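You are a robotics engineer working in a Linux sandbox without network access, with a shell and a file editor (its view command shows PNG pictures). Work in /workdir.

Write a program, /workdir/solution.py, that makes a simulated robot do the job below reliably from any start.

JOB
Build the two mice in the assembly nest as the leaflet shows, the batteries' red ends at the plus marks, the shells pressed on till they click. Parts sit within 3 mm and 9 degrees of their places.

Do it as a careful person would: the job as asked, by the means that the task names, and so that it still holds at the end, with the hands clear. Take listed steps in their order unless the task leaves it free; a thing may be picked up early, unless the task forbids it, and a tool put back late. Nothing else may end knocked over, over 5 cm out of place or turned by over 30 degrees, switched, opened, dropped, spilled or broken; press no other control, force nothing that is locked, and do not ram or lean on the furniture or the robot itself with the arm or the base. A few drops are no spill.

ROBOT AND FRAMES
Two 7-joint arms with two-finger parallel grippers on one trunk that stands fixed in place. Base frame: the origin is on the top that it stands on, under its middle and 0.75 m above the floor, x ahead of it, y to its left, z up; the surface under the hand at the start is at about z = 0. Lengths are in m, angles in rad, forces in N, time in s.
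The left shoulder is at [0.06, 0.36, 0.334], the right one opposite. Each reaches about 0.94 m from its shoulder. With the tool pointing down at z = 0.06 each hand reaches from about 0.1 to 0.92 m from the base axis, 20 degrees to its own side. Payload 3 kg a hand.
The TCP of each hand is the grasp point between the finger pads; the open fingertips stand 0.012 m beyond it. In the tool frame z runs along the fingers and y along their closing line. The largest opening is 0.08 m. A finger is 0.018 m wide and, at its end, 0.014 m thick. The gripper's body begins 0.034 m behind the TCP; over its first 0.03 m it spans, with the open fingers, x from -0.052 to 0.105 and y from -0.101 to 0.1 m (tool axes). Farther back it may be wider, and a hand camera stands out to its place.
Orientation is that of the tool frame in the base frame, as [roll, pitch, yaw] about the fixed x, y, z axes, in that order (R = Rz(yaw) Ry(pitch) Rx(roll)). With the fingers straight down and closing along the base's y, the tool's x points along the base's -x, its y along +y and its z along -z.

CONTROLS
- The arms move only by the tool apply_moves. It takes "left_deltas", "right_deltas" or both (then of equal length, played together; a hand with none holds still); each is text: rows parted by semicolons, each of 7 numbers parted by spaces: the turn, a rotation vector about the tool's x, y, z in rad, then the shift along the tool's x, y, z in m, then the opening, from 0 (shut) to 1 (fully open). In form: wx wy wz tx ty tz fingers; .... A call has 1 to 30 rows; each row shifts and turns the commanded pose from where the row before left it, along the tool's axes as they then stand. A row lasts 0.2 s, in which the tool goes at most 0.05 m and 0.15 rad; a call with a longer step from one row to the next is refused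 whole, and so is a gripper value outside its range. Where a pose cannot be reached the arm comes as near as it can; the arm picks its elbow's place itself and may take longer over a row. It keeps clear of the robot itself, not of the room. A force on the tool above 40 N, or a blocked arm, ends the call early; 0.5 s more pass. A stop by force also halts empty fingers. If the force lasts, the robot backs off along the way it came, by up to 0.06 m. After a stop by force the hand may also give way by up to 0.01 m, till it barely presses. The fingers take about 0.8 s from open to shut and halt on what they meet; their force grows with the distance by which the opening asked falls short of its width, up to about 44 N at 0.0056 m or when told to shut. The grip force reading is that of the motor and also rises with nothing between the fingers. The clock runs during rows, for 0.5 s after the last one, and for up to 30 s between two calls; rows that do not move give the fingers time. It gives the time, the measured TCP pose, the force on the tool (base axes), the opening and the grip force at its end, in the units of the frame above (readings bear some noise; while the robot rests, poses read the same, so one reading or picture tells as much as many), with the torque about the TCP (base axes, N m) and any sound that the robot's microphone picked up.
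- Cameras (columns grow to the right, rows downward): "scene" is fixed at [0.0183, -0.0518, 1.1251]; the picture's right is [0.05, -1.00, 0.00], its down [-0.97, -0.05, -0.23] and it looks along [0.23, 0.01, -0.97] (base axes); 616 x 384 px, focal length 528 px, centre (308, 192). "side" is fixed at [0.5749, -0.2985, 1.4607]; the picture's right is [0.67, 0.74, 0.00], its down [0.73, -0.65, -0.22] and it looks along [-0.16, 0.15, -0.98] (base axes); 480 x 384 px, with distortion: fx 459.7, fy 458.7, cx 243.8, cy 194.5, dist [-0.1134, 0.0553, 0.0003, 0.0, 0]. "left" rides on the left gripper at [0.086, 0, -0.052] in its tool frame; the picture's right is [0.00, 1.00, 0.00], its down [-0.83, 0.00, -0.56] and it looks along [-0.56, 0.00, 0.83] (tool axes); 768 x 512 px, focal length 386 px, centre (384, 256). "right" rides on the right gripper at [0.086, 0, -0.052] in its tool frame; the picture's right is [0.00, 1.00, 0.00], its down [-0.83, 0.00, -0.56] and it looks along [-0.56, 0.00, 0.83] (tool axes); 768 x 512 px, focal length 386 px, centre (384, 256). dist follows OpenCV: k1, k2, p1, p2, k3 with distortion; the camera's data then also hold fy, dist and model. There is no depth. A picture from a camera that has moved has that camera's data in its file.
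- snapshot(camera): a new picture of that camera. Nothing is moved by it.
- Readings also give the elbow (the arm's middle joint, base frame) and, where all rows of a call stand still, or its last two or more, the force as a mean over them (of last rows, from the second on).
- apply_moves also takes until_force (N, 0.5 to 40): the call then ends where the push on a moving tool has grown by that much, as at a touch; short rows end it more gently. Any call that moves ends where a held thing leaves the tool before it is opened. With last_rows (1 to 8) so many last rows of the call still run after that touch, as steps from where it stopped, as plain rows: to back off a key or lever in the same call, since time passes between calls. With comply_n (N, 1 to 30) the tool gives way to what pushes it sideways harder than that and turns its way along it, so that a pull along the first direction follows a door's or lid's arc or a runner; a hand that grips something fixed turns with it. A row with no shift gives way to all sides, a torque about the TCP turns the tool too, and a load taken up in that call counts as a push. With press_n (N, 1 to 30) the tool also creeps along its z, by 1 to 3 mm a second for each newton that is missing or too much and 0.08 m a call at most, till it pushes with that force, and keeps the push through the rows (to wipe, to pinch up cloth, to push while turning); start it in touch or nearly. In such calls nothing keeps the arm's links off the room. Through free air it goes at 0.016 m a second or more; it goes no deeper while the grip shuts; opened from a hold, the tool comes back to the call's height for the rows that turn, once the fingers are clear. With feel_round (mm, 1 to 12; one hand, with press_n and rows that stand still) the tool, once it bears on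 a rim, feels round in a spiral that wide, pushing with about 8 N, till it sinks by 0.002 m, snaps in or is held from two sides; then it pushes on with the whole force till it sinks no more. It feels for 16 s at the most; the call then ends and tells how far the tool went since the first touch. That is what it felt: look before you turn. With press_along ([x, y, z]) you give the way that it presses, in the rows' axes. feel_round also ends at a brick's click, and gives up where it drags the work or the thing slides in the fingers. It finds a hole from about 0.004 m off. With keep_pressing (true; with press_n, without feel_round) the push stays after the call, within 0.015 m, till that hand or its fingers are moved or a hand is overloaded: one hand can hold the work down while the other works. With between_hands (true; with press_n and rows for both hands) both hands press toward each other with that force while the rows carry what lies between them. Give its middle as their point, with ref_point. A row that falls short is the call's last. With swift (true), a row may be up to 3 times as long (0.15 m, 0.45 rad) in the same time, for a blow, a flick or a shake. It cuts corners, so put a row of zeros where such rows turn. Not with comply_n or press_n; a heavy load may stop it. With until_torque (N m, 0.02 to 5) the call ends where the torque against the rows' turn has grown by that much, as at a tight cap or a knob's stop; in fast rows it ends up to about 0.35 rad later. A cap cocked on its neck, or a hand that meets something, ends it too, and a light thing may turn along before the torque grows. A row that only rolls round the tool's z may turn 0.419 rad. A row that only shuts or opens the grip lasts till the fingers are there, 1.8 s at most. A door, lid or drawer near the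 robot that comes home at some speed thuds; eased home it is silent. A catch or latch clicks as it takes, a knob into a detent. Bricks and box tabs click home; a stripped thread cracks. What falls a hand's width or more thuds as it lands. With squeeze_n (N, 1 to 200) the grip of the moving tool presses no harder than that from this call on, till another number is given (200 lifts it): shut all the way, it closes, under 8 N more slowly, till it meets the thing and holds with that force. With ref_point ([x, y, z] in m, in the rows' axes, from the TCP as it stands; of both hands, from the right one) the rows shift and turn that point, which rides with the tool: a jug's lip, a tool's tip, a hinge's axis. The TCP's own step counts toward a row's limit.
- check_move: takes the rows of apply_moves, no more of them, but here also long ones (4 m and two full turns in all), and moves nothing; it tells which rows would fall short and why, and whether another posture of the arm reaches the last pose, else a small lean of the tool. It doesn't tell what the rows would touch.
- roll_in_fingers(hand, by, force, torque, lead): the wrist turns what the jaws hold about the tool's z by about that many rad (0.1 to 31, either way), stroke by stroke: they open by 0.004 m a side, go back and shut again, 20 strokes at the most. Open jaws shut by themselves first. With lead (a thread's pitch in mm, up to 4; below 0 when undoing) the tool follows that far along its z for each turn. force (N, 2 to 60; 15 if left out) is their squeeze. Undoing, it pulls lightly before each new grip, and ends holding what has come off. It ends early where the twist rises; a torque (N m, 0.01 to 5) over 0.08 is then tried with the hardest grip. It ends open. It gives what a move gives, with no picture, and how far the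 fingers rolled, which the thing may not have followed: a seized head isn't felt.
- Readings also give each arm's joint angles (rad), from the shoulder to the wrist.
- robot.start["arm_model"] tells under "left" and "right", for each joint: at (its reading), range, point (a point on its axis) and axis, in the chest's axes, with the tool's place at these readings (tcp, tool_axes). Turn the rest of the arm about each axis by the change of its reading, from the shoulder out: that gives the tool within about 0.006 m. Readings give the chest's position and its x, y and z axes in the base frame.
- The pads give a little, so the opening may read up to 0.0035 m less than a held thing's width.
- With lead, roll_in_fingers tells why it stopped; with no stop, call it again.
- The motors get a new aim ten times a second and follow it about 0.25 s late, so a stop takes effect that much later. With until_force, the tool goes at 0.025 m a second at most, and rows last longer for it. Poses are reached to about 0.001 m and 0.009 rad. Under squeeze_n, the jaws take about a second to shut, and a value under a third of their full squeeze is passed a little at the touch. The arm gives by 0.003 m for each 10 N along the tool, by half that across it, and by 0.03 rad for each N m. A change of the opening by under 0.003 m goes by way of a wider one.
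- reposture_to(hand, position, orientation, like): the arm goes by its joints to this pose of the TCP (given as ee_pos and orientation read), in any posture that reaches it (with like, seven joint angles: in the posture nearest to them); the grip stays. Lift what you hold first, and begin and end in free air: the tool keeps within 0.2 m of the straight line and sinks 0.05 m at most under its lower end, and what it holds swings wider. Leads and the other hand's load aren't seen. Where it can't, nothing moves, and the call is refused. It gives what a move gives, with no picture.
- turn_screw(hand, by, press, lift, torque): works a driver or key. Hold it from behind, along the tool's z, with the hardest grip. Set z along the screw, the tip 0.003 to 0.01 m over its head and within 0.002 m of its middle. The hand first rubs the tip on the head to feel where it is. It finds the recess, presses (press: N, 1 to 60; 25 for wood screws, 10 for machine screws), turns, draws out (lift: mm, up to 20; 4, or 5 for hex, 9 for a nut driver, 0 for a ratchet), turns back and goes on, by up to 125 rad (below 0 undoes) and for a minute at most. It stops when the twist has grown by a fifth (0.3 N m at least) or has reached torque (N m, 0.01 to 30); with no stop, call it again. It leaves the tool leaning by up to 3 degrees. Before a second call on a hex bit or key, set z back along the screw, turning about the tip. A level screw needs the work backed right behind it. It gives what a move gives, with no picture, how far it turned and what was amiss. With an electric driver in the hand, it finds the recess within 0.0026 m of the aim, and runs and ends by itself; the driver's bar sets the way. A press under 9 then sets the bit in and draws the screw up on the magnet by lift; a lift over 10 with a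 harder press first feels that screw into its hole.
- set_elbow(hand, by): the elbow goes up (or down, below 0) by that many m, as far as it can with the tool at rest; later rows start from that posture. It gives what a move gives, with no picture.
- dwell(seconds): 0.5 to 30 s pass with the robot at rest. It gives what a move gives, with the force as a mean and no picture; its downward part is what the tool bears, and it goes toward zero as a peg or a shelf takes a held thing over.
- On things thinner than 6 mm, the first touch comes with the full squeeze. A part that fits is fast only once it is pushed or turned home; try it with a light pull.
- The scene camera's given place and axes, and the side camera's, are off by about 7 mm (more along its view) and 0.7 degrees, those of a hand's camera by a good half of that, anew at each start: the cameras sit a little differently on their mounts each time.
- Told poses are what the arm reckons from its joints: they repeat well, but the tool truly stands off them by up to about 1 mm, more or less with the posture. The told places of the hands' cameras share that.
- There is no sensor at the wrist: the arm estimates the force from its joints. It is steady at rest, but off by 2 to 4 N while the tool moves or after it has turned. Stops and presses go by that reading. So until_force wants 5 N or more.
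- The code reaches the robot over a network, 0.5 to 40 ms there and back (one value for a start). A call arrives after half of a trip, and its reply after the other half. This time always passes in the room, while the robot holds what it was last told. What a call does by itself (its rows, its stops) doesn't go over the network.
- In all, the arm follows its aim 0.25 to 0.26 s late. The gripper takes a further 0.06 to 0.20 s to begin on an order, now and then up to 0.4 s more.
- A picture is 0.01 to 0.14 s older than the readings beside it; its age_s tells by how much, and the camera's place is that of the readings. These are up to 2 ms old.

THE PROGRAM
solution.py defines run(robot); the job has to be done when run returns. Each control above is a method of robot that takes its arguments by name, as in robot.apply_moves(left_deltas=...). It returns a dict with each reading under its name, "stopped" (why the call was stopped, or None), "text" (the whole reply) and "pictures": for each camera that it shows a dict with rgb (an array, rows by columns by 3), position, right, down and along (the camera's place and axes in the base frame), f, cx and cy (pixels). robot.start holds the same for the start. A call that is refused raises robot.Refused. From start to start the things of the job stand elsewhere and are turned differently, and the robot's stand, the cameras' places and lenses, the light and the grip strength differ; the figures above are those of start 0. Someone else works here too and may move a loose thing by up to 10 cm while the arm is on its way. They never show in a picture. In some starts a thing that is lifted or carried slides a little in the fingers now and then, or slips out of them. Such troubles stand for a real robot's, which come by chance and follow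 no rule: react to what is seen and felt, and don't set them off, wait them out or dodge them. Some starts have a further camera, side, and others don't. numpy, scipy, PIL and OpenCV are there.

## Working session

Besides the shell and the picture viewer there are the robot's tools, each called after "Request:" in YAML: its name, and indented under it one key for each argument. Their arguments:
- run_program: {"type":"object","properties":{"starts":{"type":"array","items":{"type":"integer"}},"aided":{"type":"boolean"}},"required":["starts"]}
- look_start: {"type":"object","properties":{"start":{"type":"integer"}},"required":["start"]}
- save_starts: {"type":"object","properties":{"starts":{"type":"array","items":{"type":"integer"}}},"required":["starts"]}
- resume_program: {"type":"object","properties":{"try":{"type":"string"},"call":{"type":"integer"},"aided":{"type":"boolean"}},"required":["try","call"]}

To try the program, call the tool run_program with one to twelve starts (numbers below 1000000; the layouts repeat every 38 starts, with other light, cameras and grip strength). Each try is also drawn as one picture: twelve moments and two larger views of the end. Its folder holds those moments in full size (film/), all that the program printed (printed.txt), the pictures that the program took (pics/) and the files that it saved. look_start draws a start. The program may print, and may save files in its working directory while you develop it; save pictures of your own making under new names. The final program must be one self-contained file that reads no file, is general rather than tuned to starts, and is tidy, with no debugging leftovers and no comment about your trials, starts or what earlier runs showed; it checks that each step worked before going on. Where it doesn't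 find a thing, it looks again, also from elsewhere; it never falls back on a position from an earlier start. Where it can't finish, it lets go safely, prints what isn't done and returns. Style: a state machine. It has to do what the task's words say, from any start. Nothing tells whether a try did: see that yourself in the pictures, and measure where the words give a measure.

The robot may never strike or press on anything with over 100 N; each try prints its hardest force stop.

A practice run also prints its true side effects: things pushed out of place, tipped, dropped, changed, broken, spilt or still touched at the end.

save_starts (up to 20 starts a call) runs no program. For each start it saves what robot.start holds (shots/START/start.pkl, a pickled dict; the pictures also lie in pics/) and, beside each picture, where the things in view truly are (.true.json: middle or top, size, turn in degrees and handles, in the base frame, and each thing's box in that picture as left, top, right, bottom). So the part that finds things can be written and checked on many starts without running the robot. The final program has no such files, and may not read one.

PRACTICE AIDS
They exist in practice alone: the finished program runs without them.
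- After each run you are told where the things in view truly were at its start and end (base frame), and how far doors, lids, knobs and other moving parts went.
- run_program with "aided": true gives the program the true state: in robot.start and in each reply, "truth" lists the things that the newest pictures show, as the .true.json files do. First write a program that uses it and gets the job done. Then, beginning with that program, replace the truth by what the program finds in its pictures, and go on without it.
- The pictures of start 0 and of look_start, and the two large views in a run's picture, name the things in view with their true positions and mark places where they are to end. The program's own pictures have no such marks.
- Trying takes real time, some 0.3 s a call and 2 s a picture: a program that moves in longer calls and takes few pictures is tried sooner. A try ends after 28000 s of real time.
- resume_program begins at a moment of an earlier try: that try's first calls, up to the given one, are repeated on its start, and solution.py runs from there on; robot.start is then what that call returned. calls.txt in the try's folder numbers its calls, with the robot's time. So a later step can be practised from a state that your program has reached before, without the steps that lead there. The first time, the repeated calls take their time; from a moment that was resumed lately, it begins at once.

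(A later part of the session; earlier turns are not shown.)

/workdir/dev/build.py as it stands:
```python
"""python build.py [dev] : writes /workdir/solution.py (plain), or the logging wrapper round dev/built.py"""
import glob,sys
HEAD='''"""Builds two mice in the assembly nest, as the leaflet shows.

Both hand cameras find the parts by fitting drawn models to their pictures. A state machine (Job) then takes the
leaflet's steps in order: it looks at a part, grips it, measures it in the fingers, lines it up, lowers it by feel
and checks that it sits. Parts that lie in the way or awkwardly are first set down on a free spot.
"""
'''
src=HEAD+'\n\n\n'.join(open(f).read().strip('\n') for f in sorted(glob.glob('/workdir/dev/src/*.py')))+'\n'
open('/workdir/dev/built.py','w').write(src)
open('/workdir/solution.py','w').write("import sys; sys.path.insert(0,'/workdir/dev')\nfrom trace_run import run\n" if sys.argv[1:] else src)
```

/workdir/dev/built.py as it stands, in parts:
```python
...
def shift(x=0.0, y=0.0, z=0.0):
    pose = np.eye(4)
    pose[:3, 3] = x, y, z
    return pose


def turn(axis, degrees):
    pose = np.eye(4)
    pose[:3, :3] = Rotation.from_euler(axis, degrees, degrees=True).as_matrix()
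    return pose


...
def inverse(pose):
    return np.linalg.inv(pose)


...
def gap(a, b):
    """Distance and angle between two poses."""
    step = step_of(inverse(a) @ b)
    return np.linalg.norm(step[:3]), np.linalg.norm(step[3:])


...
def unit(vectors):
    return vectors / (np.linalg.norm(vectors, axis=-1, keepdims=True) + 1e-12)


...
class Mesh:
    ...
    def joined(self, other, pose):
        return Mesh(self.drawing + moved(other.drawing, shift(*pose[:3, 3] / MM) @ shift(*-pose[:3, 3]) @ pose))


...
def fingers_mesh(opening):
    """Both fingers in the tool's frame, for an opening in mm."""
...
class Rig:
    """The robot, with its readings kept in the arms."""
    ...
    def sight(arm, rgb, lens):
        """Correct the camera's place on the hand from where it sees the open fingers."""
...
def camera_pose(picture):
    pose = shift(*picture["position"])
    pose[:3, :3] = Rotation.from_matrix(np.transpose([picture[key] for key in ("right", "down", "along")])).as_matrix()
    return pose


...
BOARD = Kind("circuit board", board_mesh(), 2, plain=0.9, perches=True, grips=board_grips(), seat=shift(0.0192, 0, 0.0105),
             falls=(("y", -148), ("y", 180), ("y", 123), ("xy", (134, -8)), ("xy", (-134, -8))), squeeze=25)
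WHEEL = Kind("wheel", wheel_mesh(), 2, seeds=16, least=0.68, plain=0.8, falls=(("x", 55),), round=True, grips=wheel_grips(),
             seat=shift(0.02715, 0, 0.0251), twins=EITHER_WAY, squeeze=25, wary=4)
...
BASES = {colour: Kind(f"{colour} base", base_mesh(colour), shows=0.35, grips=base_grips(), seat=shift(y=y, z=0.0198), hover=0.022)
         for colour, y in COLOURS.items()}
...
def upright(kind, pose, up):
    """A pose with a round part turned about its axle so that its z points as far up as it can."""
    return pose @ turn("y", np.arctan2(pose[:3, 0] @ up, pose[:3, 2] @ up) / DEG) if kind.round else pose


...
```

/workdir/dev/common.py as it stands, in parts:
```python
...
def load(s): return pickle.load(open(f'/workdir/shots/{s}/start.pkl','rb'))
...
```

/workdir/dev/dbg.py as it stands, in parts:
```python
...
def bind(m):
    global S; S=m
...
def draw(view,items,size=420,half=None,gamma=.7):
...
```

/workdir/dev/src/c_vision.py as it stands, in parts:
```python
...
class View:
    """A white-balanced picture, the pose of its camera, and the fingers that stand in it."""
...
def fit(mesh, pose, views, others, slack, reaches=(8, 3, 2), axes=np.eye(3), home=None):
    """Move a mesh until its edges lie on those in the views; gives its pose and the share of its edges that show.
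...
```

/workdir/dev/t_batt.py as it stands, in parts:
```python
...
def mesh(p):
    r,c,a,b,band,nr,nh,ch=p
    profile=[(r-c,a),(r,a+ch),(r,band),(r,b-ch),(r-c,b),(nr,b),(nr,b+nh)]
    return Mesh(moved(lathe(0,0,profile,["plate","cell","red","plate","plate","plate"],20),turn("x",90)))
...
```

```bash
cd /workdir; cat dev/src/b_models.py | sed -n 1,148p | cut -c1-200; cat runs/036_start1011/printed.txt; ls runs/036_start1011/pics | grep png | tr '\n' ' '
```

```text
# ---------------------------------------------------------------- the things of the job
# Each is drawn standing on z = 0 (round ones about their middle), with x toward the mouse's wheel end.

LENGTH, BREADTH, TAPER = 53.15, 28.65, 0.041    # the half sizes of a mouse's outline, and how it narrows


def mouse_outline(inset):
    angles = (np.arange(48) + 0.5) * np.pi / 24
    ring = np.c_[np.cos(angles), np.sin(angles)]
    ring /= (np.abs(ring) ** 3).sum(1, keepdims=True) ** (1 / 3)
    return ring * (LENGTH - inset, BREADTH - inset) * np.c_[np.ones(48), 1 - TAPER * ring[:, 0]]


def fork(x, y, bottom, notch, paint):
    solids = box(x, y, 10, 3.4, bottom, notch, paint)
    for side in (-1, 1):
        solids += loft([level(oblong(x + side * (10 - wide) / 2, y, wide, 3.4), notch + up)
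                        for wide, up in ((3.25, 0), (3.25, 2), (1.5, 4))], paint)
    return solids


def base_mesh(paint):
    solids = loft([level(mouse_outline(inset), z) for inset, z in ((1.4, 0), (0, 5.7), (0.1, 6), (3, 6), (3, 8))], paint)
    solids += loft([level(oblong(-35, 0, *size), z) for size, z in (
        ((10.9, 18.4), 8), ((10.9, 18.4), 15), ((5.15, 12.65), 15), ((5.15, 12.65), 8.1))], [paint, paint, "hole"])
    solids += box(31.4, 0, 2.9, 23.8, 8, 10.3, paint) + lathe(8, 0, [(4, 8), (4, 9.15)], "lens")
    solids += box(-14, 9.05, 2.1, 4.8, 8, 8.1, "hole")
    for side in (-1, 1):
        solids += lathe(6, side * 11.5, [(3.5, 8), (3.5, 10.5), (1.6, 10.5), (1.6, 13.9), (0.6, 16)], paint, 10)
        solids += box(-16, side * 23.85, 6, 0.6, 8, 16.2, paint)
        for end in (-1, 1):
            solids += loft([level(oblong(-16 + end * (7.1 + cut), side * 16.5, 2.9 - 2 * cut, 3), z)
                            for cut, z in ((0, 8), (0, 12.4), (0.85, 14.4))], paint)
    return Mesh(solids)


def board_mesh():
    solids = box(0, 0, 40.8, 35.7, 0, 1.4, ["mint", "green"]) + box(-12, 0, 10.8, 9.9, 1.4, 4.2, "black")
    for side in (-1, 1):
        solids += box(12.9, side * 14.45, 12.5, 5.6, 1.4, 7.6, "black")
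        solids += box(15.2, side * 14.45, 1.6, 2.9, 7.6, 8.8, "cream")
        solids += fork(7.95, side * 5.6, 1.4, 13, "cream") + lathe(-13.2, side * 11.5, [(1.9, -0.05), (1.9, 0.5)], "hole", 10)
        for pad in range(3):
            solids += box(-5.75 + 4 * pad, side * 12.6, 1.65, 3.3, 1.4, 2.2, "gold")
    return Mesh(solids)


def wheel_mesh():
    solids = lathe(0, 0, [(9, -3.4), (10.7, -2.3), (10.7, 2.3), (9, 3.4)], "tyre", 24)
    for ends in ((-8.55, -3.4), (3.4, 8.55)):
        solids += lathe(0, 0, [(1.6, z) for z in ends], "cream", 10)
    return Mesh(moved(solids, turn("x", 90)))


def battery_mesh():
    """Its red end points along -y."""
    profile = [(4.7, -21.85), (5.12, -21.1), (5.12, 9.3), (5.12, 20.7), (4.7, 21.4), (1.7, 21.4), (1.7, 22.4)]
    return Mesh(moved(lathe(0, 0, profile, ["plate", "cell", "red", "plate", "plate", "plate"], 20), turn("x", 90)))


def receiver_mesh():
    def ring(inset, z):
        x, y = 3.76 - inset, 7.8 - inset
        half = np.array([(x, 0.7 - y), (x, y - 0.7), (x - 0.7, y), (0.7 - x, y)])
        return level(np.vstack([half, -half]), z)
    cap = loft([ring(0.5, 11.4), ring(0, 12), ring(0, 17.6), ring(0.5, 18.2)], "black")
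    return Mesh(cap + box(0, 0, 4.4, 11.9, 0, 11.4, "steel"))


def shell_mesh(paint, end):
    """The button shell (end 1) or the battery cover (end -1), drawn about the middle of the whole mouse."""
    def height(x, y):
        u = x / LENGTH
        out = (abs(u) ** 3 + np.abs(y / BREADTH / (1 - TAPER * u)) ** 3) ** (1 / 3)
        return 7 + (23.4 - 2.35 * u - 4.9 * u * u) * np.maximum(1 - out ** 2.29, 0) ** 0.369

    def half_width(x):
        return BREADTH * (1 - TAPER * x / LENGTH) * (1 - abs(x / LENGTH) ** 3) ** (1 / 3)

    def flank(x, slot):
        """One side of a cross-section, from the rim up to a slot of this half width."""
        y = slot + (half_width(x) - slot) * np.array([1, 1, 0.993, 0.972, 0.935, 0.88, 0.8, 0.69, 0.55, 0.38, 0.2, 0])
        return np.c_[np.full(len(y), x), y, np.r_[0, 7, height(x, y[2:])]]

    def wall(sections):
        rings = [np.vstack([section, section[::-1] * (0.97, 0.945, 0.947)]) for section in sections]
        (points, faces, _), = loft([(rings[0] + rings[0][::-1]) / 2] + rings, paint, capped=False)
        inside = (faces % len(rings[0]) >= len(sections[0])).all(1) & (faces >= len(rings[0])).all(1)
        return [(points, faces, np.where(inside, "dim " + paint, paint).tolist())]

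    if end < 0:
        flanks = [flank(-x, 0) for x in (0.3, 8, 16, 23, 29, 35, 40, 44.2, 47.3, 49.7, 51.5, 52.5, 53, LENGTH - 1e-9)]
        return Mesh(wall([np.vstack([side * (1, -1, 1), side[-2::-1]]) for side in flanks]))
    places = (1.7, 9, 16.1, 18.2, 25, 31.5, 38.3, 40.4, 44.2, 47.3, 49.7, 51.5, 52.5, 53.08)
    flanks = [flank(x, 4.47 if 18 < x < 39 else 0.55) for x in places]
    return Mesh(wall(flanks) + wall([side[::-1] * (1, -1, 1) for side in flanks]) + box(4.2, 0, 5, 19.5, 26.5, 28.5, paint))


def nest_mesh():
    solids = loft([level(oblong(0, 0, 159.8 - cut, 229.6 - cut), z) for cut, z in ((0, 0), (0, 7), (2, 8))], "plate")
    for y in (-55, 55):
        solids += box(0, y, 91.8, 31.7, 8, 19.6, "black")
        for x, out in itertools.product((45.8, -45.6), (-1, 1)):
            solids += lathe(x, y + out * (25 if x > 0 else 26.5), [(3.9, 8), (3.9, 24.6), (1.8, 27.8)], "cream", 10)
    return Mesh(solids)


def holder_mesh():
    return Mesh(box(0, 0, 80, 170, 0, 11.8, "slate") + fork(0, 5.3, 11.8, 24.1, "hole") + fork(0, -5.3, 11.8, 24.1, "hole"))


def leaflet_mesh():
    """A card that leans away from the robot, on a prop."""
    top = level(oblong(38, 0, 1, 420), 265)
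    return Mesh(loft([level(oblong(-96, 0, 1, 420), 0), top], "paper")
                + loft([level(oblong(1, 0, 191, 420), 0), top + (1.5, 0, 0)], "table"))


def plinth_mesh():
    def outline(side, rear):
        front = np.roll(circle(0, 0, 72), 2, axis=0)[:5]
        return np.vstack([front, [(5, side), (-rear, 0.7 * side), (-rear, -0.7 * side), (5, -side)]])
    return Mesh(prism(outline(98, 155), 0, 18, "white") + prism(outline(74, 135), 0, 100, "white")
                + lathe(0, 0, [(70, 100), (60, 150), (60, 330)], "white", 12))


def berth_mesh():
    """The space round a plinth that the robot won't let a hand into."""
    outline = np.vstack([np.roll(circle(0, 0, 100, 32), 8, axis=0)[:17], [(-165, 90), (-165, -90)]])
    return Mesh(loft([level(outline * 0.88, 0), level(outline, 30), level(outline, 330)], "white"))


def post_mesh():
    return Mesh(lathe(0, 0, [(56, 0), (56, 75)], "black", 12) + box(-25, 0, 200, 62, 70, 108, "black")
                + lathe(0, 0, [(26, 100), (26, 400)], "black", 8) + lathe(0, 0, [(26, 400), (26, 1200)], "black", 8))


PAD_EDGE = np.array([(-8.65, -5.35), (-8.55, 8.5), (-7.75, 10.6), (-5, 12), (5, 12), (7.75, 10.6), (8.55, 8.5), (8.65, -5.35)])


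@functools.lru_cache(maxsize=64)
def fingers_mesh(opening):
    """Both fingers in the tool's frame, for an opening in mm."""
    finger = loft([np.c_[PAD_EDGE[:, 0], np.full(8, y), PAD_EDGE[:, 1]] for y in (-0.1, 9.45, 14.35)], ["rubber", "finger"])
    finger += loft([level(oblong(0, y, wide, 7.7), z)
                    for y, wide, z in ((21.05, 21.1, -45), (21.05, 21.1, -22.35), (12, 17.2, -5.35))], "finger")
    finger = moved(finger, shift(y=opening / 2))
    return Mesh(finger + moved(finger, turn("z", 180)))
Setback in ALIGN: the blue base has shifted in the fingers
The blue mouse has its blue base.
The white mouse has its white base.
The white mouse has its circuit board.
The blue mouse has its circuit board.
The blue mouse has its wheel.
The white mouse has its wheel.
The white mouse has its battery.
The blue mouse has its battery.
The white mouse has its receiver.
The blue mouse has its receiver.
The blue mouse has its blue button shell.
The white mouse has its white button shell.
The white mouse has its white battery cover.
The blue mouse has its blue battery cover.
Both mice are built.
000_left.png 000_right.png 000_scene.png 000_side.png 006_left.png 009_left.png 012_left.png 018_right.png 020_right.png 024_right.png 028_right.png 037_right.png 043_right.png 050_right.png 056_right.png 059_right.png 062_right.png 071_right.png 077_right.png 084_right.png 090_right.png 096_right.png 106_right.png 110_right.png 116_right.png 122_right.png 130_right.png 137_left.png 143_left.png 149_left.png 153_left.png 161_left.png 166_left.png 173_left.png 178_left.png 183_left.png 191_left.png 195_left.png 200_left.png 206_left.png 209_left.png 217_left.png 220_left.png 228_right.png 233_right.png 237_right.png 245_right.png 250_left.png 256_left.png 261_left.png 265_left.png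 274_left.png 278_left.png 285_left.png 290_left.png 294_left.png 302_left.png 307_right.png 310_right.png 316_right.png 319_right.png 326_right.png 331_right.png 336_right.png 341_right.png 344_right.png 352_right.png 356_right.png 361_right.png 367_right.png 371_right.png 379_right.png 385_right.png 390_right.png 395_right.png 398_right.png 407_right.png 418_right.png 424_left.png 427_left.png 432_left.png 436_left.png 445_left.png 448_left.png 453_left.png 458_left.png 462_left.png 471_left.png 
```

View /workdir/runs/036_start1011/film.png

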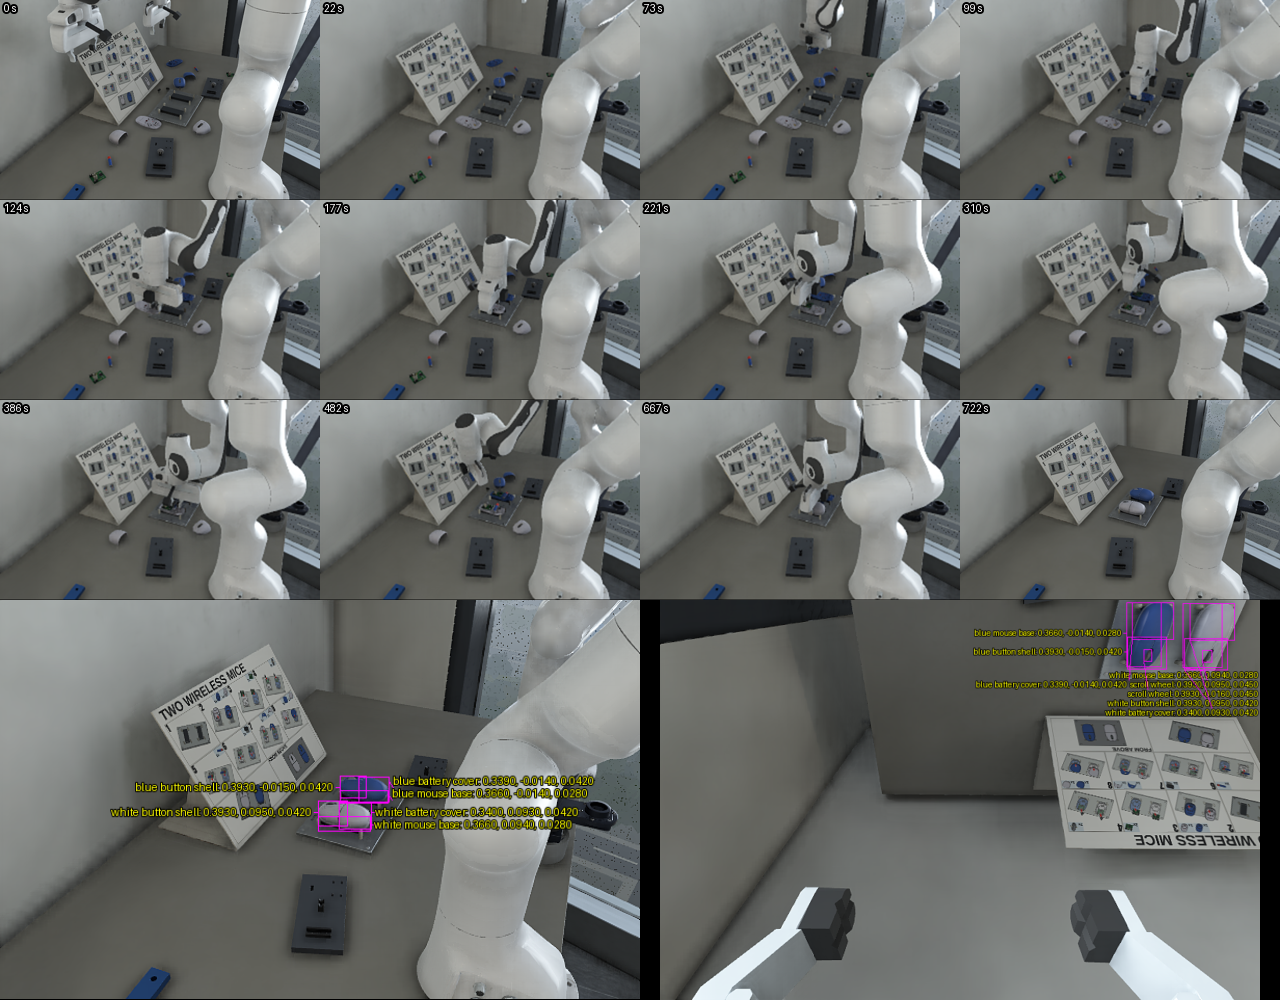

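```bash
cd /workdir; python - <<'E'
import cv2,numpy as np
n=['256_left','261_left','265_left','274_left','302_left','336_right','344_right','352_right','436_left']
ims=[]
for k in n:
    im=cv2.imread(f'runs/036_start1011/pics/{k}.png')[100:460,160:610].copy()
    im=np.clip(im*1.4,0,255).astype('uint8')
    cv2.putText(im,k,(5,20),0,.6,(0,255,255),1); ims.append(im)
cv2.imwrite('v/b.png',np.vstack([np.hstack(ims[i:i+3]) for i in (0,3,6)]))
E
cat runs/036_start1011/pics/274_left.json; sed -n 225,262p runs/036_start1011/calls.txt | tr '\n' ';'
```

```text
{"position": [0.3478, 0.1809, 0.1369], "right": [1.0, 0.0041, 0.0036], "down": [0.0014, -0.8234, 0.5675], "along": [0.0053, -0.5674, -0.8234], "f": 385.6, "cx": 384.0, "cy": 256.0, "age_s": 0.04}225 380.9 s reposture_to;226 383.5 s apply_moves;227 383.6 s snapshot;228 386.3 s apply_moves;229 388.4 s apply_moves;230 390.1 s apply_moves;231 391.4 s apply_moves;232 392.6 s apply_moves;233 393.9 s apply_moves;234 395.6 s apply_moves;235 395.6 s snapshot;236 398.1 s reposture_to;237 399.5 s reposture_to;238 401.3 s reposture_to;239 401.3 s snapshot;240 406.4 s apply_moves;241 408.2 s reposture_to;242 410.1 s reposture_to;243 412.1 s apply_moves;244 412.1 s snapshot;245 414.2 s apply_moves;246 416.7 s apply_moves;247 418.4 s apply_moves;248 420.2 s apply_moves;249 420.2 s snapshot;250 423.0 s reposture_to;251 424.8 s reposture_to;252 426.9 s apply_moves;253 426.9 s snapshot;254 429.5 s apply_moves;255 432.6 s apply_moves;256 434.1 s apply_moves;257 435.2 s apply_moves;258 436.6 s apply_moves;259 438.7 s apply_moves;260 438.7 s snapshot;261 441.2 s reposture_to;262 442.9 s reposture_to;
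```

View /workdir/v/b.png

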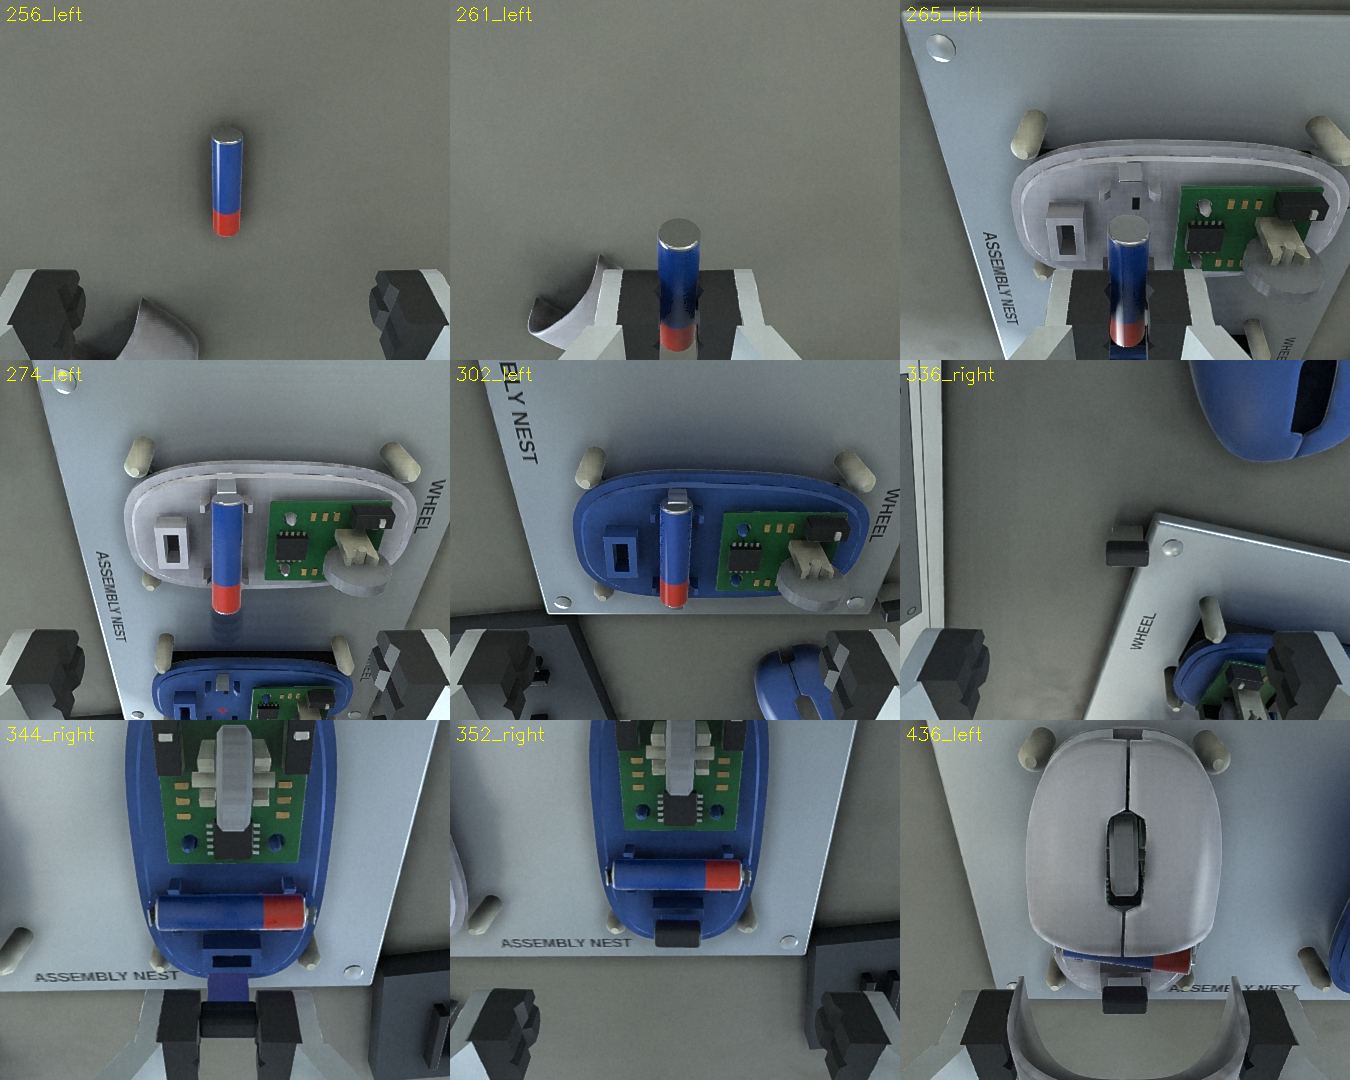

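```bash
cd /workdir/dev; cat src/c_vision.py; cat v_end2.py | head -40; cat dbg.py
```

```text
# ---------------------------------------------------------------- pictures and model fitting

TONES = np.array([(0.3, 0.59, 0.11), (-0.36, -0.7, 1.06), (0.9, -0.76, -0.14)], np.float32)  # brightness, two hues
SHADOW = 0.78   # the table's brightness close to a thing
GLOSS = 0.8     # how much of its hue a surface loses when seen at a grazing angle
UNSURE = 0.3    # a step in tone smaller than this may show either way round
HALO = 0.4      # by so many pixels blur and shadows may swell or shrink an outline
FAINT = 0.16    # the least step in tone that makes an edge
BEARINGS = np.array([turn("z", angle)[:2, 0] for angle in range(0, 180, 18)])


def tone(rgb):
    """Brightness and hue, each in units of its usual scatter."""
    tones = rgb @ TONES.T
    light, hue = tones[..., :1], tones[..., 1:]
    hue = hue / (np.hypot(hue[..., :1], hue[..., 1:]) + 0.5 * (light + 0.2))
    return np.concatenate([np.log(light + 0.1) / 0.3, hue / 0.17], axis=-1)


class View:
    """A white-balanced picture, the pose of its camera, and the fingers that stand in it."""

    def __init__(self, rgb, lens, pose, fingers):
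        self.rgb, self.pose, self.fingers = rgb, pose, fingers
        self.focal, self.middle = lens[0], np.array(lens[1:]) - 0.5
        self._evidence = {}

    def evidence(self, paint):
        """For each pixel, the chance that it shows this paint rather than a clearly different one."""
        if paint not in self._evidence:
            tones = tone(PAINT_COLOURS)
            rivals = [0] + [k for k in map(PAINT_NAMES.index, ("black", "white", "blue"))
                            if np.linalg.norm(tones[k] - tones[paint]) > 1.3]
            self._evidence[paint] = self._nearness(paint) / (sum(map(self._nearness, [paint] + rivals)) + 0.03)
        return self._evidence[paint]

    def _tones(self):
        return cv2.split(tone(self.rgb))

    def _nearness(self, paint):
        spread = 1 + sum((plane - float(value)) ** 2 for plane, value in zip(self._tones, tone(PAINT_COLOURS[paint]))) / 4
        return 1 / (spread * spread * spread)

    def grain(self):
        """For each of the BEARINGS and each pixel, how much more plainly a near edge crosses that bearing than the others."""
        planes = 0
        for plane, blur in zip(self._tones, (0.8, 1.3)):
            sharp = cv2.GaussianBlur(plane, (0, 0), blur) - cv2.GaussianBlur(plane, (0, 0), 3 * blur)
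            right, down = cv2.Sobel(sharp, -1, 1, 0), cv2.Sobel(sharp, -1, 0, 1)
            steepness = right ** 2 + down ** 2 + 1e-9
            plain = steepness / (steepness + 20 * np.median(steepness))
            planes = np.maximum(planes, [plain * ((right * x + down * y) ** 2 / steepness) ** 6 for x, y in BEARINGS.tolist()])
        planes = np.array([cv2.dilate(plane, np.ones((3, 3))) for plane in planes])
        return planes - planes.mean(0)

    def covered(self, scene):
        """The pixels that these meshes cover, and the picture's border."""
        mask = np.pad(np.zeros(np.array(self.rgb.shape[:2]) - 2, np.uint8), 1, constant_values=1)
        for mesh, pose in scene:
            for points in mesh.solids:
                local = apply(inverse(self.pose) @ pose, points)
                if local[:, 2].max() > 0.02:
                    local[:, 2] = np.maximum(local[:, 2], 0.02)
                    cv2.fillConvexPoly(mask, cv2.convexHull(self.pixels(local).round().astype(np.int32)), 1)
        return cv2.dilate(mask, np.ones((3, 3))) > 0

    def pixels(self, local):
        return self.middle + self.focal * local[..., :2] / np.maximum(local[..., 2:], 1e-3)

    def project(self, points):
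        return self.pixels(apply(inverse(self.pose), points))

    def inside(self, pixels, border=3):
        limit = np.array(self.rgb.shape[1::-1]) - 1 - border
        return ((pixels > border) & (pixels < limit)).all(-1)

    def rays(self, pixels):
        return np.c_[(pixels - self.middle) / self.focal, np.ones(len(pixels))]

    def on_level(self, pixels, z):
        """Where the rays through these pixels meet the level z."""
        rays = self.rays(pixels) @ self.pose[:3, :3].T
        return self.pose[:3, 3] + rays * (z - self.pose[2, 3]) / np.minimum(rays[:, 2:], -1e-3)

    def cast(self, pixels, scene):
        """Depth, shaded colour, paint and scene index of what each pixel should show (index -1: the table)."""
        count = len(pixels)
        depth, owner = np.full(count, np.inf), np.full(count, -1)
        colour, paint = np.full((count, 3), SHADOW), np.zeros(count, int)
        u, v = pixels.astype(np.float32).T
        rays = self.rays(pixels)
        for index, (mesh, pose) in enumerate(scene):
            relative = inverse(self.pose) @ pose
            local = apply(relative, mesh.points)
            normals = mesh.normals @ relative[:3, :3].T
            offset = (normals * local[mesh.faces[:, 0]]).sum(1)
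            corners = self.pixels(local)[mesh.faces]
            low, high = corners.min(1).astype(np.float32), corners.max(1).astype(np.float32)
            faces = np.flatnonzero((offset < 0) & (local[mesh.faces, 2].min(1) > 0.01)
                                   & (high > pixels.min(0, initial=1e9)).all(1) & (low < pixels.max(0, initial=-1e9)).all(1))
            if not len(faces):
                continue
            low, high = low[faces], high[faces]
            near = np.flatnonzero(((pixels > low.min(0)) & (pixels < high.max(0))).all(1))
            nu, nv = u[near, None], v[near, None]
            ray, face = np.nonzero((nu >= low[:, 0]) & (nu <= high[:, 0]) & (nv >= low[:, 1]) & (nv <= high[:, 1]))
            ray, face = near[ray], faces[face]
            spokes = corners[face] - pixels[ray, None]
            ahead = np.roll(spokes, -1, axis=1)
            hit = (spokes[..., 0] * ahead[..., 1] <= spokes[..., 1] * ahead[..., 0]).all(1)
            ray, face = ray[hit], face[hit]
            z = offset[face] / np.minimum((normals[face] * rays[ray]).sum(1), -1e-9)
            order = np.argsort(-z)
            order = order[z[order] < depth[ray[order]]]
            ray, face = ray[order], face[order]
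            depth[ray], owner[ray], paint[ray] = z[order], index, mesh.paint[face]
            shaded = PAINT_COLOURS[mesh.paint[face]] * (0.66 + 0.34 * mesh.normals[face] @ pose[2, :3])[:, None]
            sheen = GLOSS * (1 + dot(normals[face], unit(rays[ray])))[:, None] ** 3     # at a grazing angle it mirrors the table
            colour[ray] = shaded + sheen * (shaded.mean(1, keepdims=True) - shaded)
        return depth, colour, paint, owner


def sample(image, pixels):
    """Bilinear samples at an array of pixels of any shape."""
    flat = pixels.reshape(-1, 2).astype(np.float32)
    grid = np.pad(flat, ((0, 512 - len(flat) % 512), (0, 0))).reshape(-1, 512, 2)
    values = cv2.remap(image, grid, None, cv2.INTER_LINEAR, borderMode=cv2.BORDER_REPLICATE)
    return values.reshape(-1, *image.shape[2:])[:len(flat)].reshape(pixels.shape[:-1] + image.shape[2:])


def contrast(a, b):
    """The step in brightness and hue from colour a to colour b, in proportion to their brightness."""
    return (b - a) @ TONES.T / ((a + b) @ TONES[:1].T / 2 + 0.2)


class Edges:
    """Points on a mesh's visible edges, and how well the picture shows each edge at offsets across it."""

    def __init__(self, view, mesh, pose, others, reach):
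        relative = inverse(view.pose) @ pose
        local = apply(relative, mesh.points)
        facing = dot(mesh.normals @ relative[:3, :3].T, local[mesh.faces[:, 0]]) < 0
        one, other = facing[mesh.flanks]
        edges = mesh.edges[((one != other) | (mesh.crease & one)) & (local[mesh.edges, 2].min(1) > 0.01)]
        span = np.diff(view.pixels(local)[edges], axis=1)[:, 0]
        length = np.linalg.norm(span, axis=1)
        ends = np.cumsum(length)
        spacing = max(1.5, length.sum() / 900)
        along = np.arange(spacing / 2, length.sum(), spacing)
        which = np.searchsorted(ends, along)
        share = 1 - (ends[which] - along) / length[which]
        spots = (local[edges[which]] * np.c_[1 - share, share][..., None]).sum(1)
        inside = view.inside(view.pixels(spots))
        spots, across = spots[inside], unit(span[which[inside]][:, ::-1] * (1, -1))
        keep, step, doubt, outward = self._expect(view, spots, across, [(mesh, pose)] + others)
        spots, across, step, self.outward = spots[keep], across[keep], step[keep], outward[keep]
        self.pixels, self.points, self.across = view.pixels(spots), apply(view.pose, spots), across
        self.worth = np.minimum(np.linalg.norm(step, axis=1), 0.5) * spacing
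        flat = across * view.focal / spots[:, 2:]
        self.slopes = np.c_[flat, -dot(flat, spots[:, :2]) / spots[:, 2]] @ view.pose[:3, :3].T  # pixels across per metre
        self.offsets, self.strength = self._scan(view, across, step, doubt[keep], reach)

    @staticmethod
    def _expect(view, spots, across, scene):
        """Which spots are in sight, the step in tone across each, how much a reversed step counts, and the way outward."""
        probes = view.pixels(spots) + np.array([0, -0.9, 0.9])[:, None, None] * across
        depth, colour, paint, owner = (values.reshape(3, len(spots), *values.shape[1:])
                                       for values in view.cast(probes.reshape(-1, 2), scene))
        step, doubt = contrast(colour[1], colour[2]), np.where(paint[1] == paint[2], 0.6, 0.15)
        doubt[np.linalg.norm(step, axis=1) < UNSURE] = 0.8
        faint = np.linalg.norm(step, axis=1) < FAINT
        step[faint], doubt[faint] = (FAINT, 0, 0), 1
        outline = (owner[1] != owner[2]) | (np.abs(np.minimum(depth[1], 9) - np.minimum(depth[2], 9)) > 3 * MM)
        own = (owner[1:] == 0) & (paint[1:] > 0)
        return (depth[0] > spots[:, 2] - 0.4 * MM) & own.any(0) & (outline | ~faint), step, doubt, 1.0 * own[0] - own[1]

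    def _scan(self, view, across, step, doubt, reach):
        """Cameras blur hue more than brightness, so steps in hue are taken over a longer stretch."""
        offsets = np.arange(-reach - 3, reach + 3.1, 0.5)
        lines = self.pixels[:, None] + offsets[:, None] * across[:, None]
        sideways = 0.7 * across[:, None, ::-1] * (1, -1)
        profile = (sample(view.rgb, lines + sideways) + sample(view.rgb, lines - sideways)) / 2 @ TONES.T
        at = {k: profile[:, 5 + k:len(offsets) - 5 + k] for k in range(-5, 6)}
        seen = (at[5] + at[3] - at[-3] - at[-5]) * 0.55
        seen[..., 0] = (at[2] + at[1] - at[-1] - at[-2])[..., 0] * 0.6
        score = dot(seen, unit(step)[:, None])
        trust = np.where(score > 0, 1, doubt[:, None]) * np.abs(score / (np.linalg.norm(seen, axis=-1) + 1e-6)) ** 3
        before, here, after = np.abs([score[:, :-2], score[:, 1:-1], score[:, 2:]])
        peak = (here > before) & (here >= after)
        size = here / (at[0][:, 1:-1, 0] + 0.2) / (0.45 * np.linalg.norm(step, axis=1)[:, None])
        return (offsets[6:-6] + peak * 0.25 * (before - after) / np.minimum(before + after - 2 * here, -1e-9),
                peak * trust[:, 1:-1] * np.minimum(size, 1) ** 2)


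def nearest_edges(offsets, strength, moved_by, width):
    """For edge points moved by so many pixels: the way to the best edge in the picture, and its weight."""
    errors = offsets - moved_by[:, None]
    weights = strength / (1 + (errors / width) ** 2) ** 2
    best = np.arange(len(errors)), weights.argmax(1)
    return errors[best], weights[best]


def best_step(rows, strength, worth, stiffness, drift, reach):
    """The step that lays most edge points on edges, out of many random ones; rows turn a step into pixels."""
    width = max(reach / 5, 0.8)
    shifts = np.arange(-int(4 * width), int(4 * width) + 1)
    soft = ndimage.grey_dilation(np.log(strength + 1e-6), structure=-np.log(1 + (shifts[None] / 2 / width) ** 2), mode="nearest")
    soft = np.pad(np.exp(soft) * worth[:, None] * width / 8, ((0, 0), (1, 1))).astype(np.float32)
    scatter = np.linalg.cholesky(np.linalg.inv(np.diag(stiffness) + rows.T @ rows / len(rows) / (reach / 2.5) ** 2)).T
    random, best = np.random.default_rng(0), np.zeros((1, 7))
    for scale in (1, 0.5, 0.3, 0.15):
        steps = np.vstack([best, random.choice(best, 40 * reach) + scale * random.normal(size=(40 * reach, 7)) @ scatter])
        cells = np.clip((steps @ rows.T + reach) * 2 + 1.5, 0, soft.shape[1] - 1).astype(int)
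        gain = soft[np.arange(len(rows)), cells].sum(1) - (steps + drift) ** 2 @ stiffness / 2
        best = steps[np.argsort(-gain)[:10]]
    return best[0]


def fit(mesh, pose, views, others, slack, reaches=(8, 3, 2), axes=np.eye(3), home=None):
    """Move a mesh until its edges lie on those in the views; gives its pose and the share of its edges that show.

    slack holds the expected errors of home (the given pose by default): three shifts in mm and three turns
    in degrees about the mesh's middle, along the axes. Each round looks so many pixels to either side.
    """
    home = pose if home is None else home
    stiffness = 1 / np.r_[np.array(slack) * np.repeat([MM, DEG], 3), HALO] ** 2
    for reach in reaches:
        found = [Edges(view, mesh, pose, others + view.fingers, reach) for view in views]
        points, slopes, outward, worth, offsets, strength = (
            np.concatenate([getattr(edges, name) for edges in found])
            for name in ("points", "slopes", "outward", "worth", "offsets", "strength"))
        if len(points) < 10:
            return pose, 0.0
        centre = apply(pose, mesh.centre)
        rows = np.c_[slopes @ axes, np.cross(points - centre, slopes) @ axes, outward]
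        drift = np.r_[(centre - apply(home, mesh.centre)) @ axes, step_of(pose @ inverse(home))[3:] @ axes, 0]
        step = best_step(rows, strength, worth, stiffness, drift, reach) if reach > 2 else np.zeros(7)
        for width in np.array([2, 1.4, 1, 1]) * max(reach / 5, 0.8):
            errors, weights = nearest_edges(offsets, strength, rows @ step, width)
            weights *= worth / 4 / width
            normal = np.diag(stiffness) + rows.T @ (rows * weights[:, None])
            step = step + np.linalg.solve(normal, rows.T @ (weights * errors) - stiffness * (drift + step))
        pose = about(centre, pose_of((step[:6].reshape(2, 3) @ axes.T).ravel())) @ pose
    return pose, nearest_edges(offsets, strength, rows @ step, 2.0)[1] @ worth / worth.sum()
import glob,json,numpy as np,cv2,re
exec(re.search(r'B=\{.*?\}',open('v_end.py').read(),re.S)[0])
def views(n,x,y,z,box,dmax):
    for f in sorted(glob.glob('/workdir/runs/035_start%d/pics/*.json'%n)):
        c=json.load(open(f)); Rm=np.array([c['right'],c['down'],c['along']]); P=np.array(c['position'])
        l=(np.array([(x+box[0],y+30,z),(x+box[0],y-30,z),(x+box[1],y-30,z),(x+box[1],y+30,z)])/1e3-P)@Rm.T
        q=l[:,:2]/l[:,2:]*c['f']+(c['cx'],c['cy'])
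        if l[:,2].min()<.03 or l[:,2].max()>dmax or q.min()<-15 or (q>(782,526)).any(): continue
        h=int((box[1]-box[0])*213/60); H=cv2.getPerspectiveTransform(q.astype(np.float32),np.float32([(0,h),(213,h),(213,0),(0,0)]))
        t=cv2.warpPerspective(cv2.imread(f[:-4]+'png'),H,(213,h),flags=cv2.INTER_CUBIC); yield f.split('/')[-1][:3],np.clip(t*(120/np.median(t))**.6,0,255).astype(np.uint8)
def tag(t,s): t=t.copy(); cv2.putText(t,s,(2,14),0,.5,(0,255,255),1); return t
T=[]
for n,b in B.items():
    for name,(x,y) in zip('wb',(b[:2],b[2:])):
        k,t=next(views(n,x,y,28,(-30,0),.16)); 
        c=[(k,t) for k,t in views(n,x,y,28,(-30,0),.16)][:3]; k,t=c[min(1,len(c)-1)]
        T.append(tag(t,'%d%s %s'%(n,name,k)))
rows=[np.hstack(T[i:i+6]) for i in range(0,24,6)]
for n,x,y in((1007,366,-15),(1022,366,-105)):
    V=[tag(t,'%d %s'%(n,k)) for k,t in views(n,x,y,34,(-54,-2),.2)][-6:]; V+=[V[0]*0]*(6-len(V)); rows.append(np.hstack(V))
cv2.imwrite('/workdir/v/end035b.png',np.vstack(rows))
import numpy as np,cv2
def bind(m):
    global S; S=m
TN={'leaflet':'leaflet','holder':'parts holder','circuit board':'circuit board','wheel':'scroll wheel','white base':'white mouse base','blue base':'blue mouse base','battery':'red-tipped battery','receiver':'small receiver'}
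TN.update({f'{c} {k}':f'{c} {k}' for c in('white','blue') for k in('button shell','battery cover')})
def d6(a,b):
    s=S.step_of(S.inverse(a)@b); return np.r_[s[:3]*1e3,np.degrees(s[3:])]
def draw(view,items,size=420,half=None,gamma=.7):
    es=[S.Edges(view,m,p,o+view.fingers,2) for m,p,o in items]; px=np.vstack([e.pixels for e in es]+[view.project(S.apply(items[0][1],items[0][0].points))])
    lo,hi=px.min(0),px.max(0); c=(lo+hi)/2; half=half or (hi-lo).max()/2+14; s=size/2/half
    M=np.array([[-s,0,(c[0]+half)*s],[0,-s,(c[1]+half)*s]])
    im=cv2.warpAffine(view.rgb,M,(size,size),flags=cv2.INTER_CUBIC); im=(255*np.clip(im/2.3,0,1)**gamma).astype(np.uint8)
    for e,(m,p,o) in zip(es,items):
        if len(e.points):
            w=S.nearest_edges(e.offsets,e.strength,np.zeros(len(e.points)),2.)[1]
            for q,k in zip(e.pixels@M[:,:2].T+M[:,2],w): cv2.circle(im,tuple((q*16).astype(int)),10,(0,255,0) if k>.3 else (255,0,0),-1,cv2.LINE_AA,4)
    return im
```

```bash
cd /workdir/dev; python build.py; cat > plainlib.py <<'E'
import json,glob,cv2,numpy as np,built as S,dbg
dbg.bind(S); np.set_printoptions(suppress=True,linewidth=200,precision=1)
class A: pass
class Run:
    def __init__(s,d):
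        s.d=d; s.arm={}
        s.names=sorted(f.split('/')[-1][:-4] for f in glob.glob(d+'/pics/*.png') if f[-8:] in('left.png','ight.png') and '000_' not in f)
    def raw(s,k):
        c=json.load(open(f'{s.d}/pics/{k}.json')); return cv2.imread(f'{s.d}/pics/{k}.png')[...,::-1].astype(np.float32),c
    def cal(s,name):
        if name in s.arm: return s.arm[name]
        a=A(); a.width=.08; a.sighted=False
        # told mount: nominal
        m=S.shift(.086,0,-.052); r=np.array([0,1.,0]); al=S.unit(np.array([-.5592,0,.829])); m[:3,:3]=np.c_[r,np.cross(al,r),al]; a.told=a.mount=m
        k=next(k for k in s.names if k.endswith(name)); rgb,c=s.raw(k)
        a.tint=S.unit(np.median(rgb[200:].reshape(-1,3),axis=0))*3**.5
        rgb/=(a.tint*np.median(rgb[200::4,::4])).astype(np.float32)
        S.Rig.sight(a,rgb,(c['f'],c['cx'],c['cy'])); s.arm[name]=a; return a
    def view(s,k,width=80):
        a=s.cal(k.split('_')[1]); rgb,c=s.raw(k); rgb/=(a.tint*np.median(rgb[200::4,::4])).astype(np.float32)
        pose=S.camera_pose(c)@S.inverse(a.told)
        return S.View(rgb,(c['f'],c['cx'],c['cy']),pose@a.mount,[(S.fingers_mesh(width),pose)]),pose
E
cat > t_b1.py <<'E'
from plainlib import *
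R=Run('/workdir/runs/036_start1011'); print(json.load(open(R.d+'/pics/000_left.json')))
B=S.BATTERY
ims=[]
v,p=R.view('261_left',9.0); print(p)
best=None
g=[g for g in B.grips[:2]]
for gr in g:
    pose,sc=S.fit(B.mesh,p@gr.held,[v],[],(1,.4,.5,1,1.5,1.2),(4,2,2),p[:3,:3]); print(sc,dbg.d6(gr.held,S.inverse(p)@pose))
    if best is None or sc>best[0]: best=sc,S.upright(B,S.inverse(p)@pose,-S.UP)
before=best[1]; print('grip',before[:3,3]*1e3,before[:3,1])
ims.append(dbg.draw(v,[(B.mesh,p@before,[])]))
v,p=R.view('265_left',9.0)
mouse=S.BASES['white'].mesh.joined(S.BOARD.mesh,S.BOARD.seat).joined(S.WHEEL.mesh,S.WHEEL.seat)
mp=S.shift(.366,.094,.0198)@S.turn('z',2)
mp,sc=S.fit(mouse,mp,[v],[(B.mesh,p@before)],(3,3,1,.3,.3,2),(12,4,2)); print('mouse',sc,mp[:3,3]*1e3)
middle=S.shift(*B.mesh.centre); out=[]
def attempt(slip,slack,reaches,doubt):
    pose,score=S.fit(B.mesh,p@slip@before,[v],[(mouse,mp)],slack,reaches,p[:3,:3])
    grip=S.upright(B,S.inverse(p)@pose,-S.UP); d,a=S.gap(before@middle,grip@middle)
    tot=score-doubt*(.03+B.wary*(d/.05+a/(250*S.DEG)))
    print('%.2f %.2f'%(tot,score),(grip[:3,3]-before[:3,3])*1e3,'%.1f deg'%np.degrees(np.arcsin(grip[2,1])))
    out.append((tot,score,grip))
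attempt(S.shift(),(1,.4,.5,1,1.5,1.2),(4,2,2),0)
for sl in S.SLIPS: attempt(sl,(2,.5,2,2,6,3),(12,4,2),1)
for k in (0,1): ims.append(dbg.draw(v,[(B.mesh,p@max(out,key=lambda o:o[k])[2],[(mouse,mp)])]))
v,p=R.view('274_left'); mp,sc=S.fit(mouse,mp,[v],[],(1.5,1.5,.6,.3,.3,1),(8,4,2)); print('mouse',sc,mp[:3,3]*1e3)
for t,z,y in((0,0,0),(-10,4,-2),(10,4,2)):
    pose,sc=S.fit(B.mesh,mp@B.seat@S.shift(0,y/1e3,z/1e3)@S.turn('x',t),[v],[(mouse,mp)],(2,2,1.5,2,2,3),(10,4,2)); print(t,'%.2f'%sc,dbg.d6(mp@B.seat,S.upright(B,pose,S.UP)))
    ims.append(dbg.draw(v,[(B.mesh,pose,[(mouse,mp)])]))
cv2.imwrite('/workdir/v/b.png',np.vstack([np.hstack(ims[:3]),np.hstack(ims[3:])])[...,::-1])
E
python t_b1.py
```

```text
{'position': [0.4986, 0.3056, 0.3697], 'right': [0.0005, 1.0, 0.0], 'down': [0.8265, -0.0004, 0.5629], 'along': [0.5629, -0.0003, -0.8265], 'f': 385.6, 'cx': 384.0, 'cy': 256.0, 'age_s': 0.045}
[[-0.7  0.7  0.   0.4]
 [ 0.7  0.7 -0.   0.4]
 [-0.   0.  -1.   0.1]
 [ 0.   0.   0.   1. ]]
0.17054551898703002 [-0.1 -0.6 -0.1  0.2 -0.  -0.3]
0.7085991201077084 [ 0.   0.3  0.1 -0.   0.  -0.2]
grip [0.3 0.  9.7] [1. 0. 0.]
mouse 0.5912039668244866 [364.3  95.9  20.1]
0.36 0.36 [ 0.9 -0.1  0.4] 0.2 deg
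0.38 0.44 [-0.4 -0.1  1.6] 0.4 deg
0.35 0.45 [-2.  -0.   2.8] 1.1 deg
-0.08 0.12 [-0.3 -0.1  8.7] -0.1 deg
-0.06 0.10 [-5.9  0.  -0.9] -1.8 deg
0.28 0.44 [-4.4  0.   4.4] 2.1 deg
0.09 0.30 [-5.3  0.1  7.1] -2.2 deg
0.25 0.35 [ 3.3 -0.3 -0.9] -1.5 deg
0.01 0.23 [6.8 0.1 5.4] 3.3 deg
-0.09 0.16 [ 5.4 -0.1  9.2] -1.2 deg
0.10 0.24 [-1.6  0.2  3.2] 8.2 deg
0.14 0.31 [0.7 0.1 5.1] -9.0 deg
0.26 0.44 [-4.9  0.   4.8] 2.6 deg
-0.02 0.19 [-5.8 -0.   3.2] -13.7 deg
-0.01 0.22 [5.7 0.1 5. ] 12.2 deg
0.03 0.26 [5.  0.1 4.7] -16.0 deg
-0.06 0.20 [-2.  -0.2  7.2] 18.2 deg
-0.11 0.17 [1.9 0.  7.8] -22.2 deg
mouse 0.5973603616755646 [364.3  95.9  20.3]
0 0.39 [ 0.4 -0.9  0.  -0.4 -0.   0. ]
-10 0.68 [  0.3  -1.7   3.6 -10.9   0.   -0.4]
10 0.28 [0.2 4.3 2.8 9.4 0.1 0.9]
```

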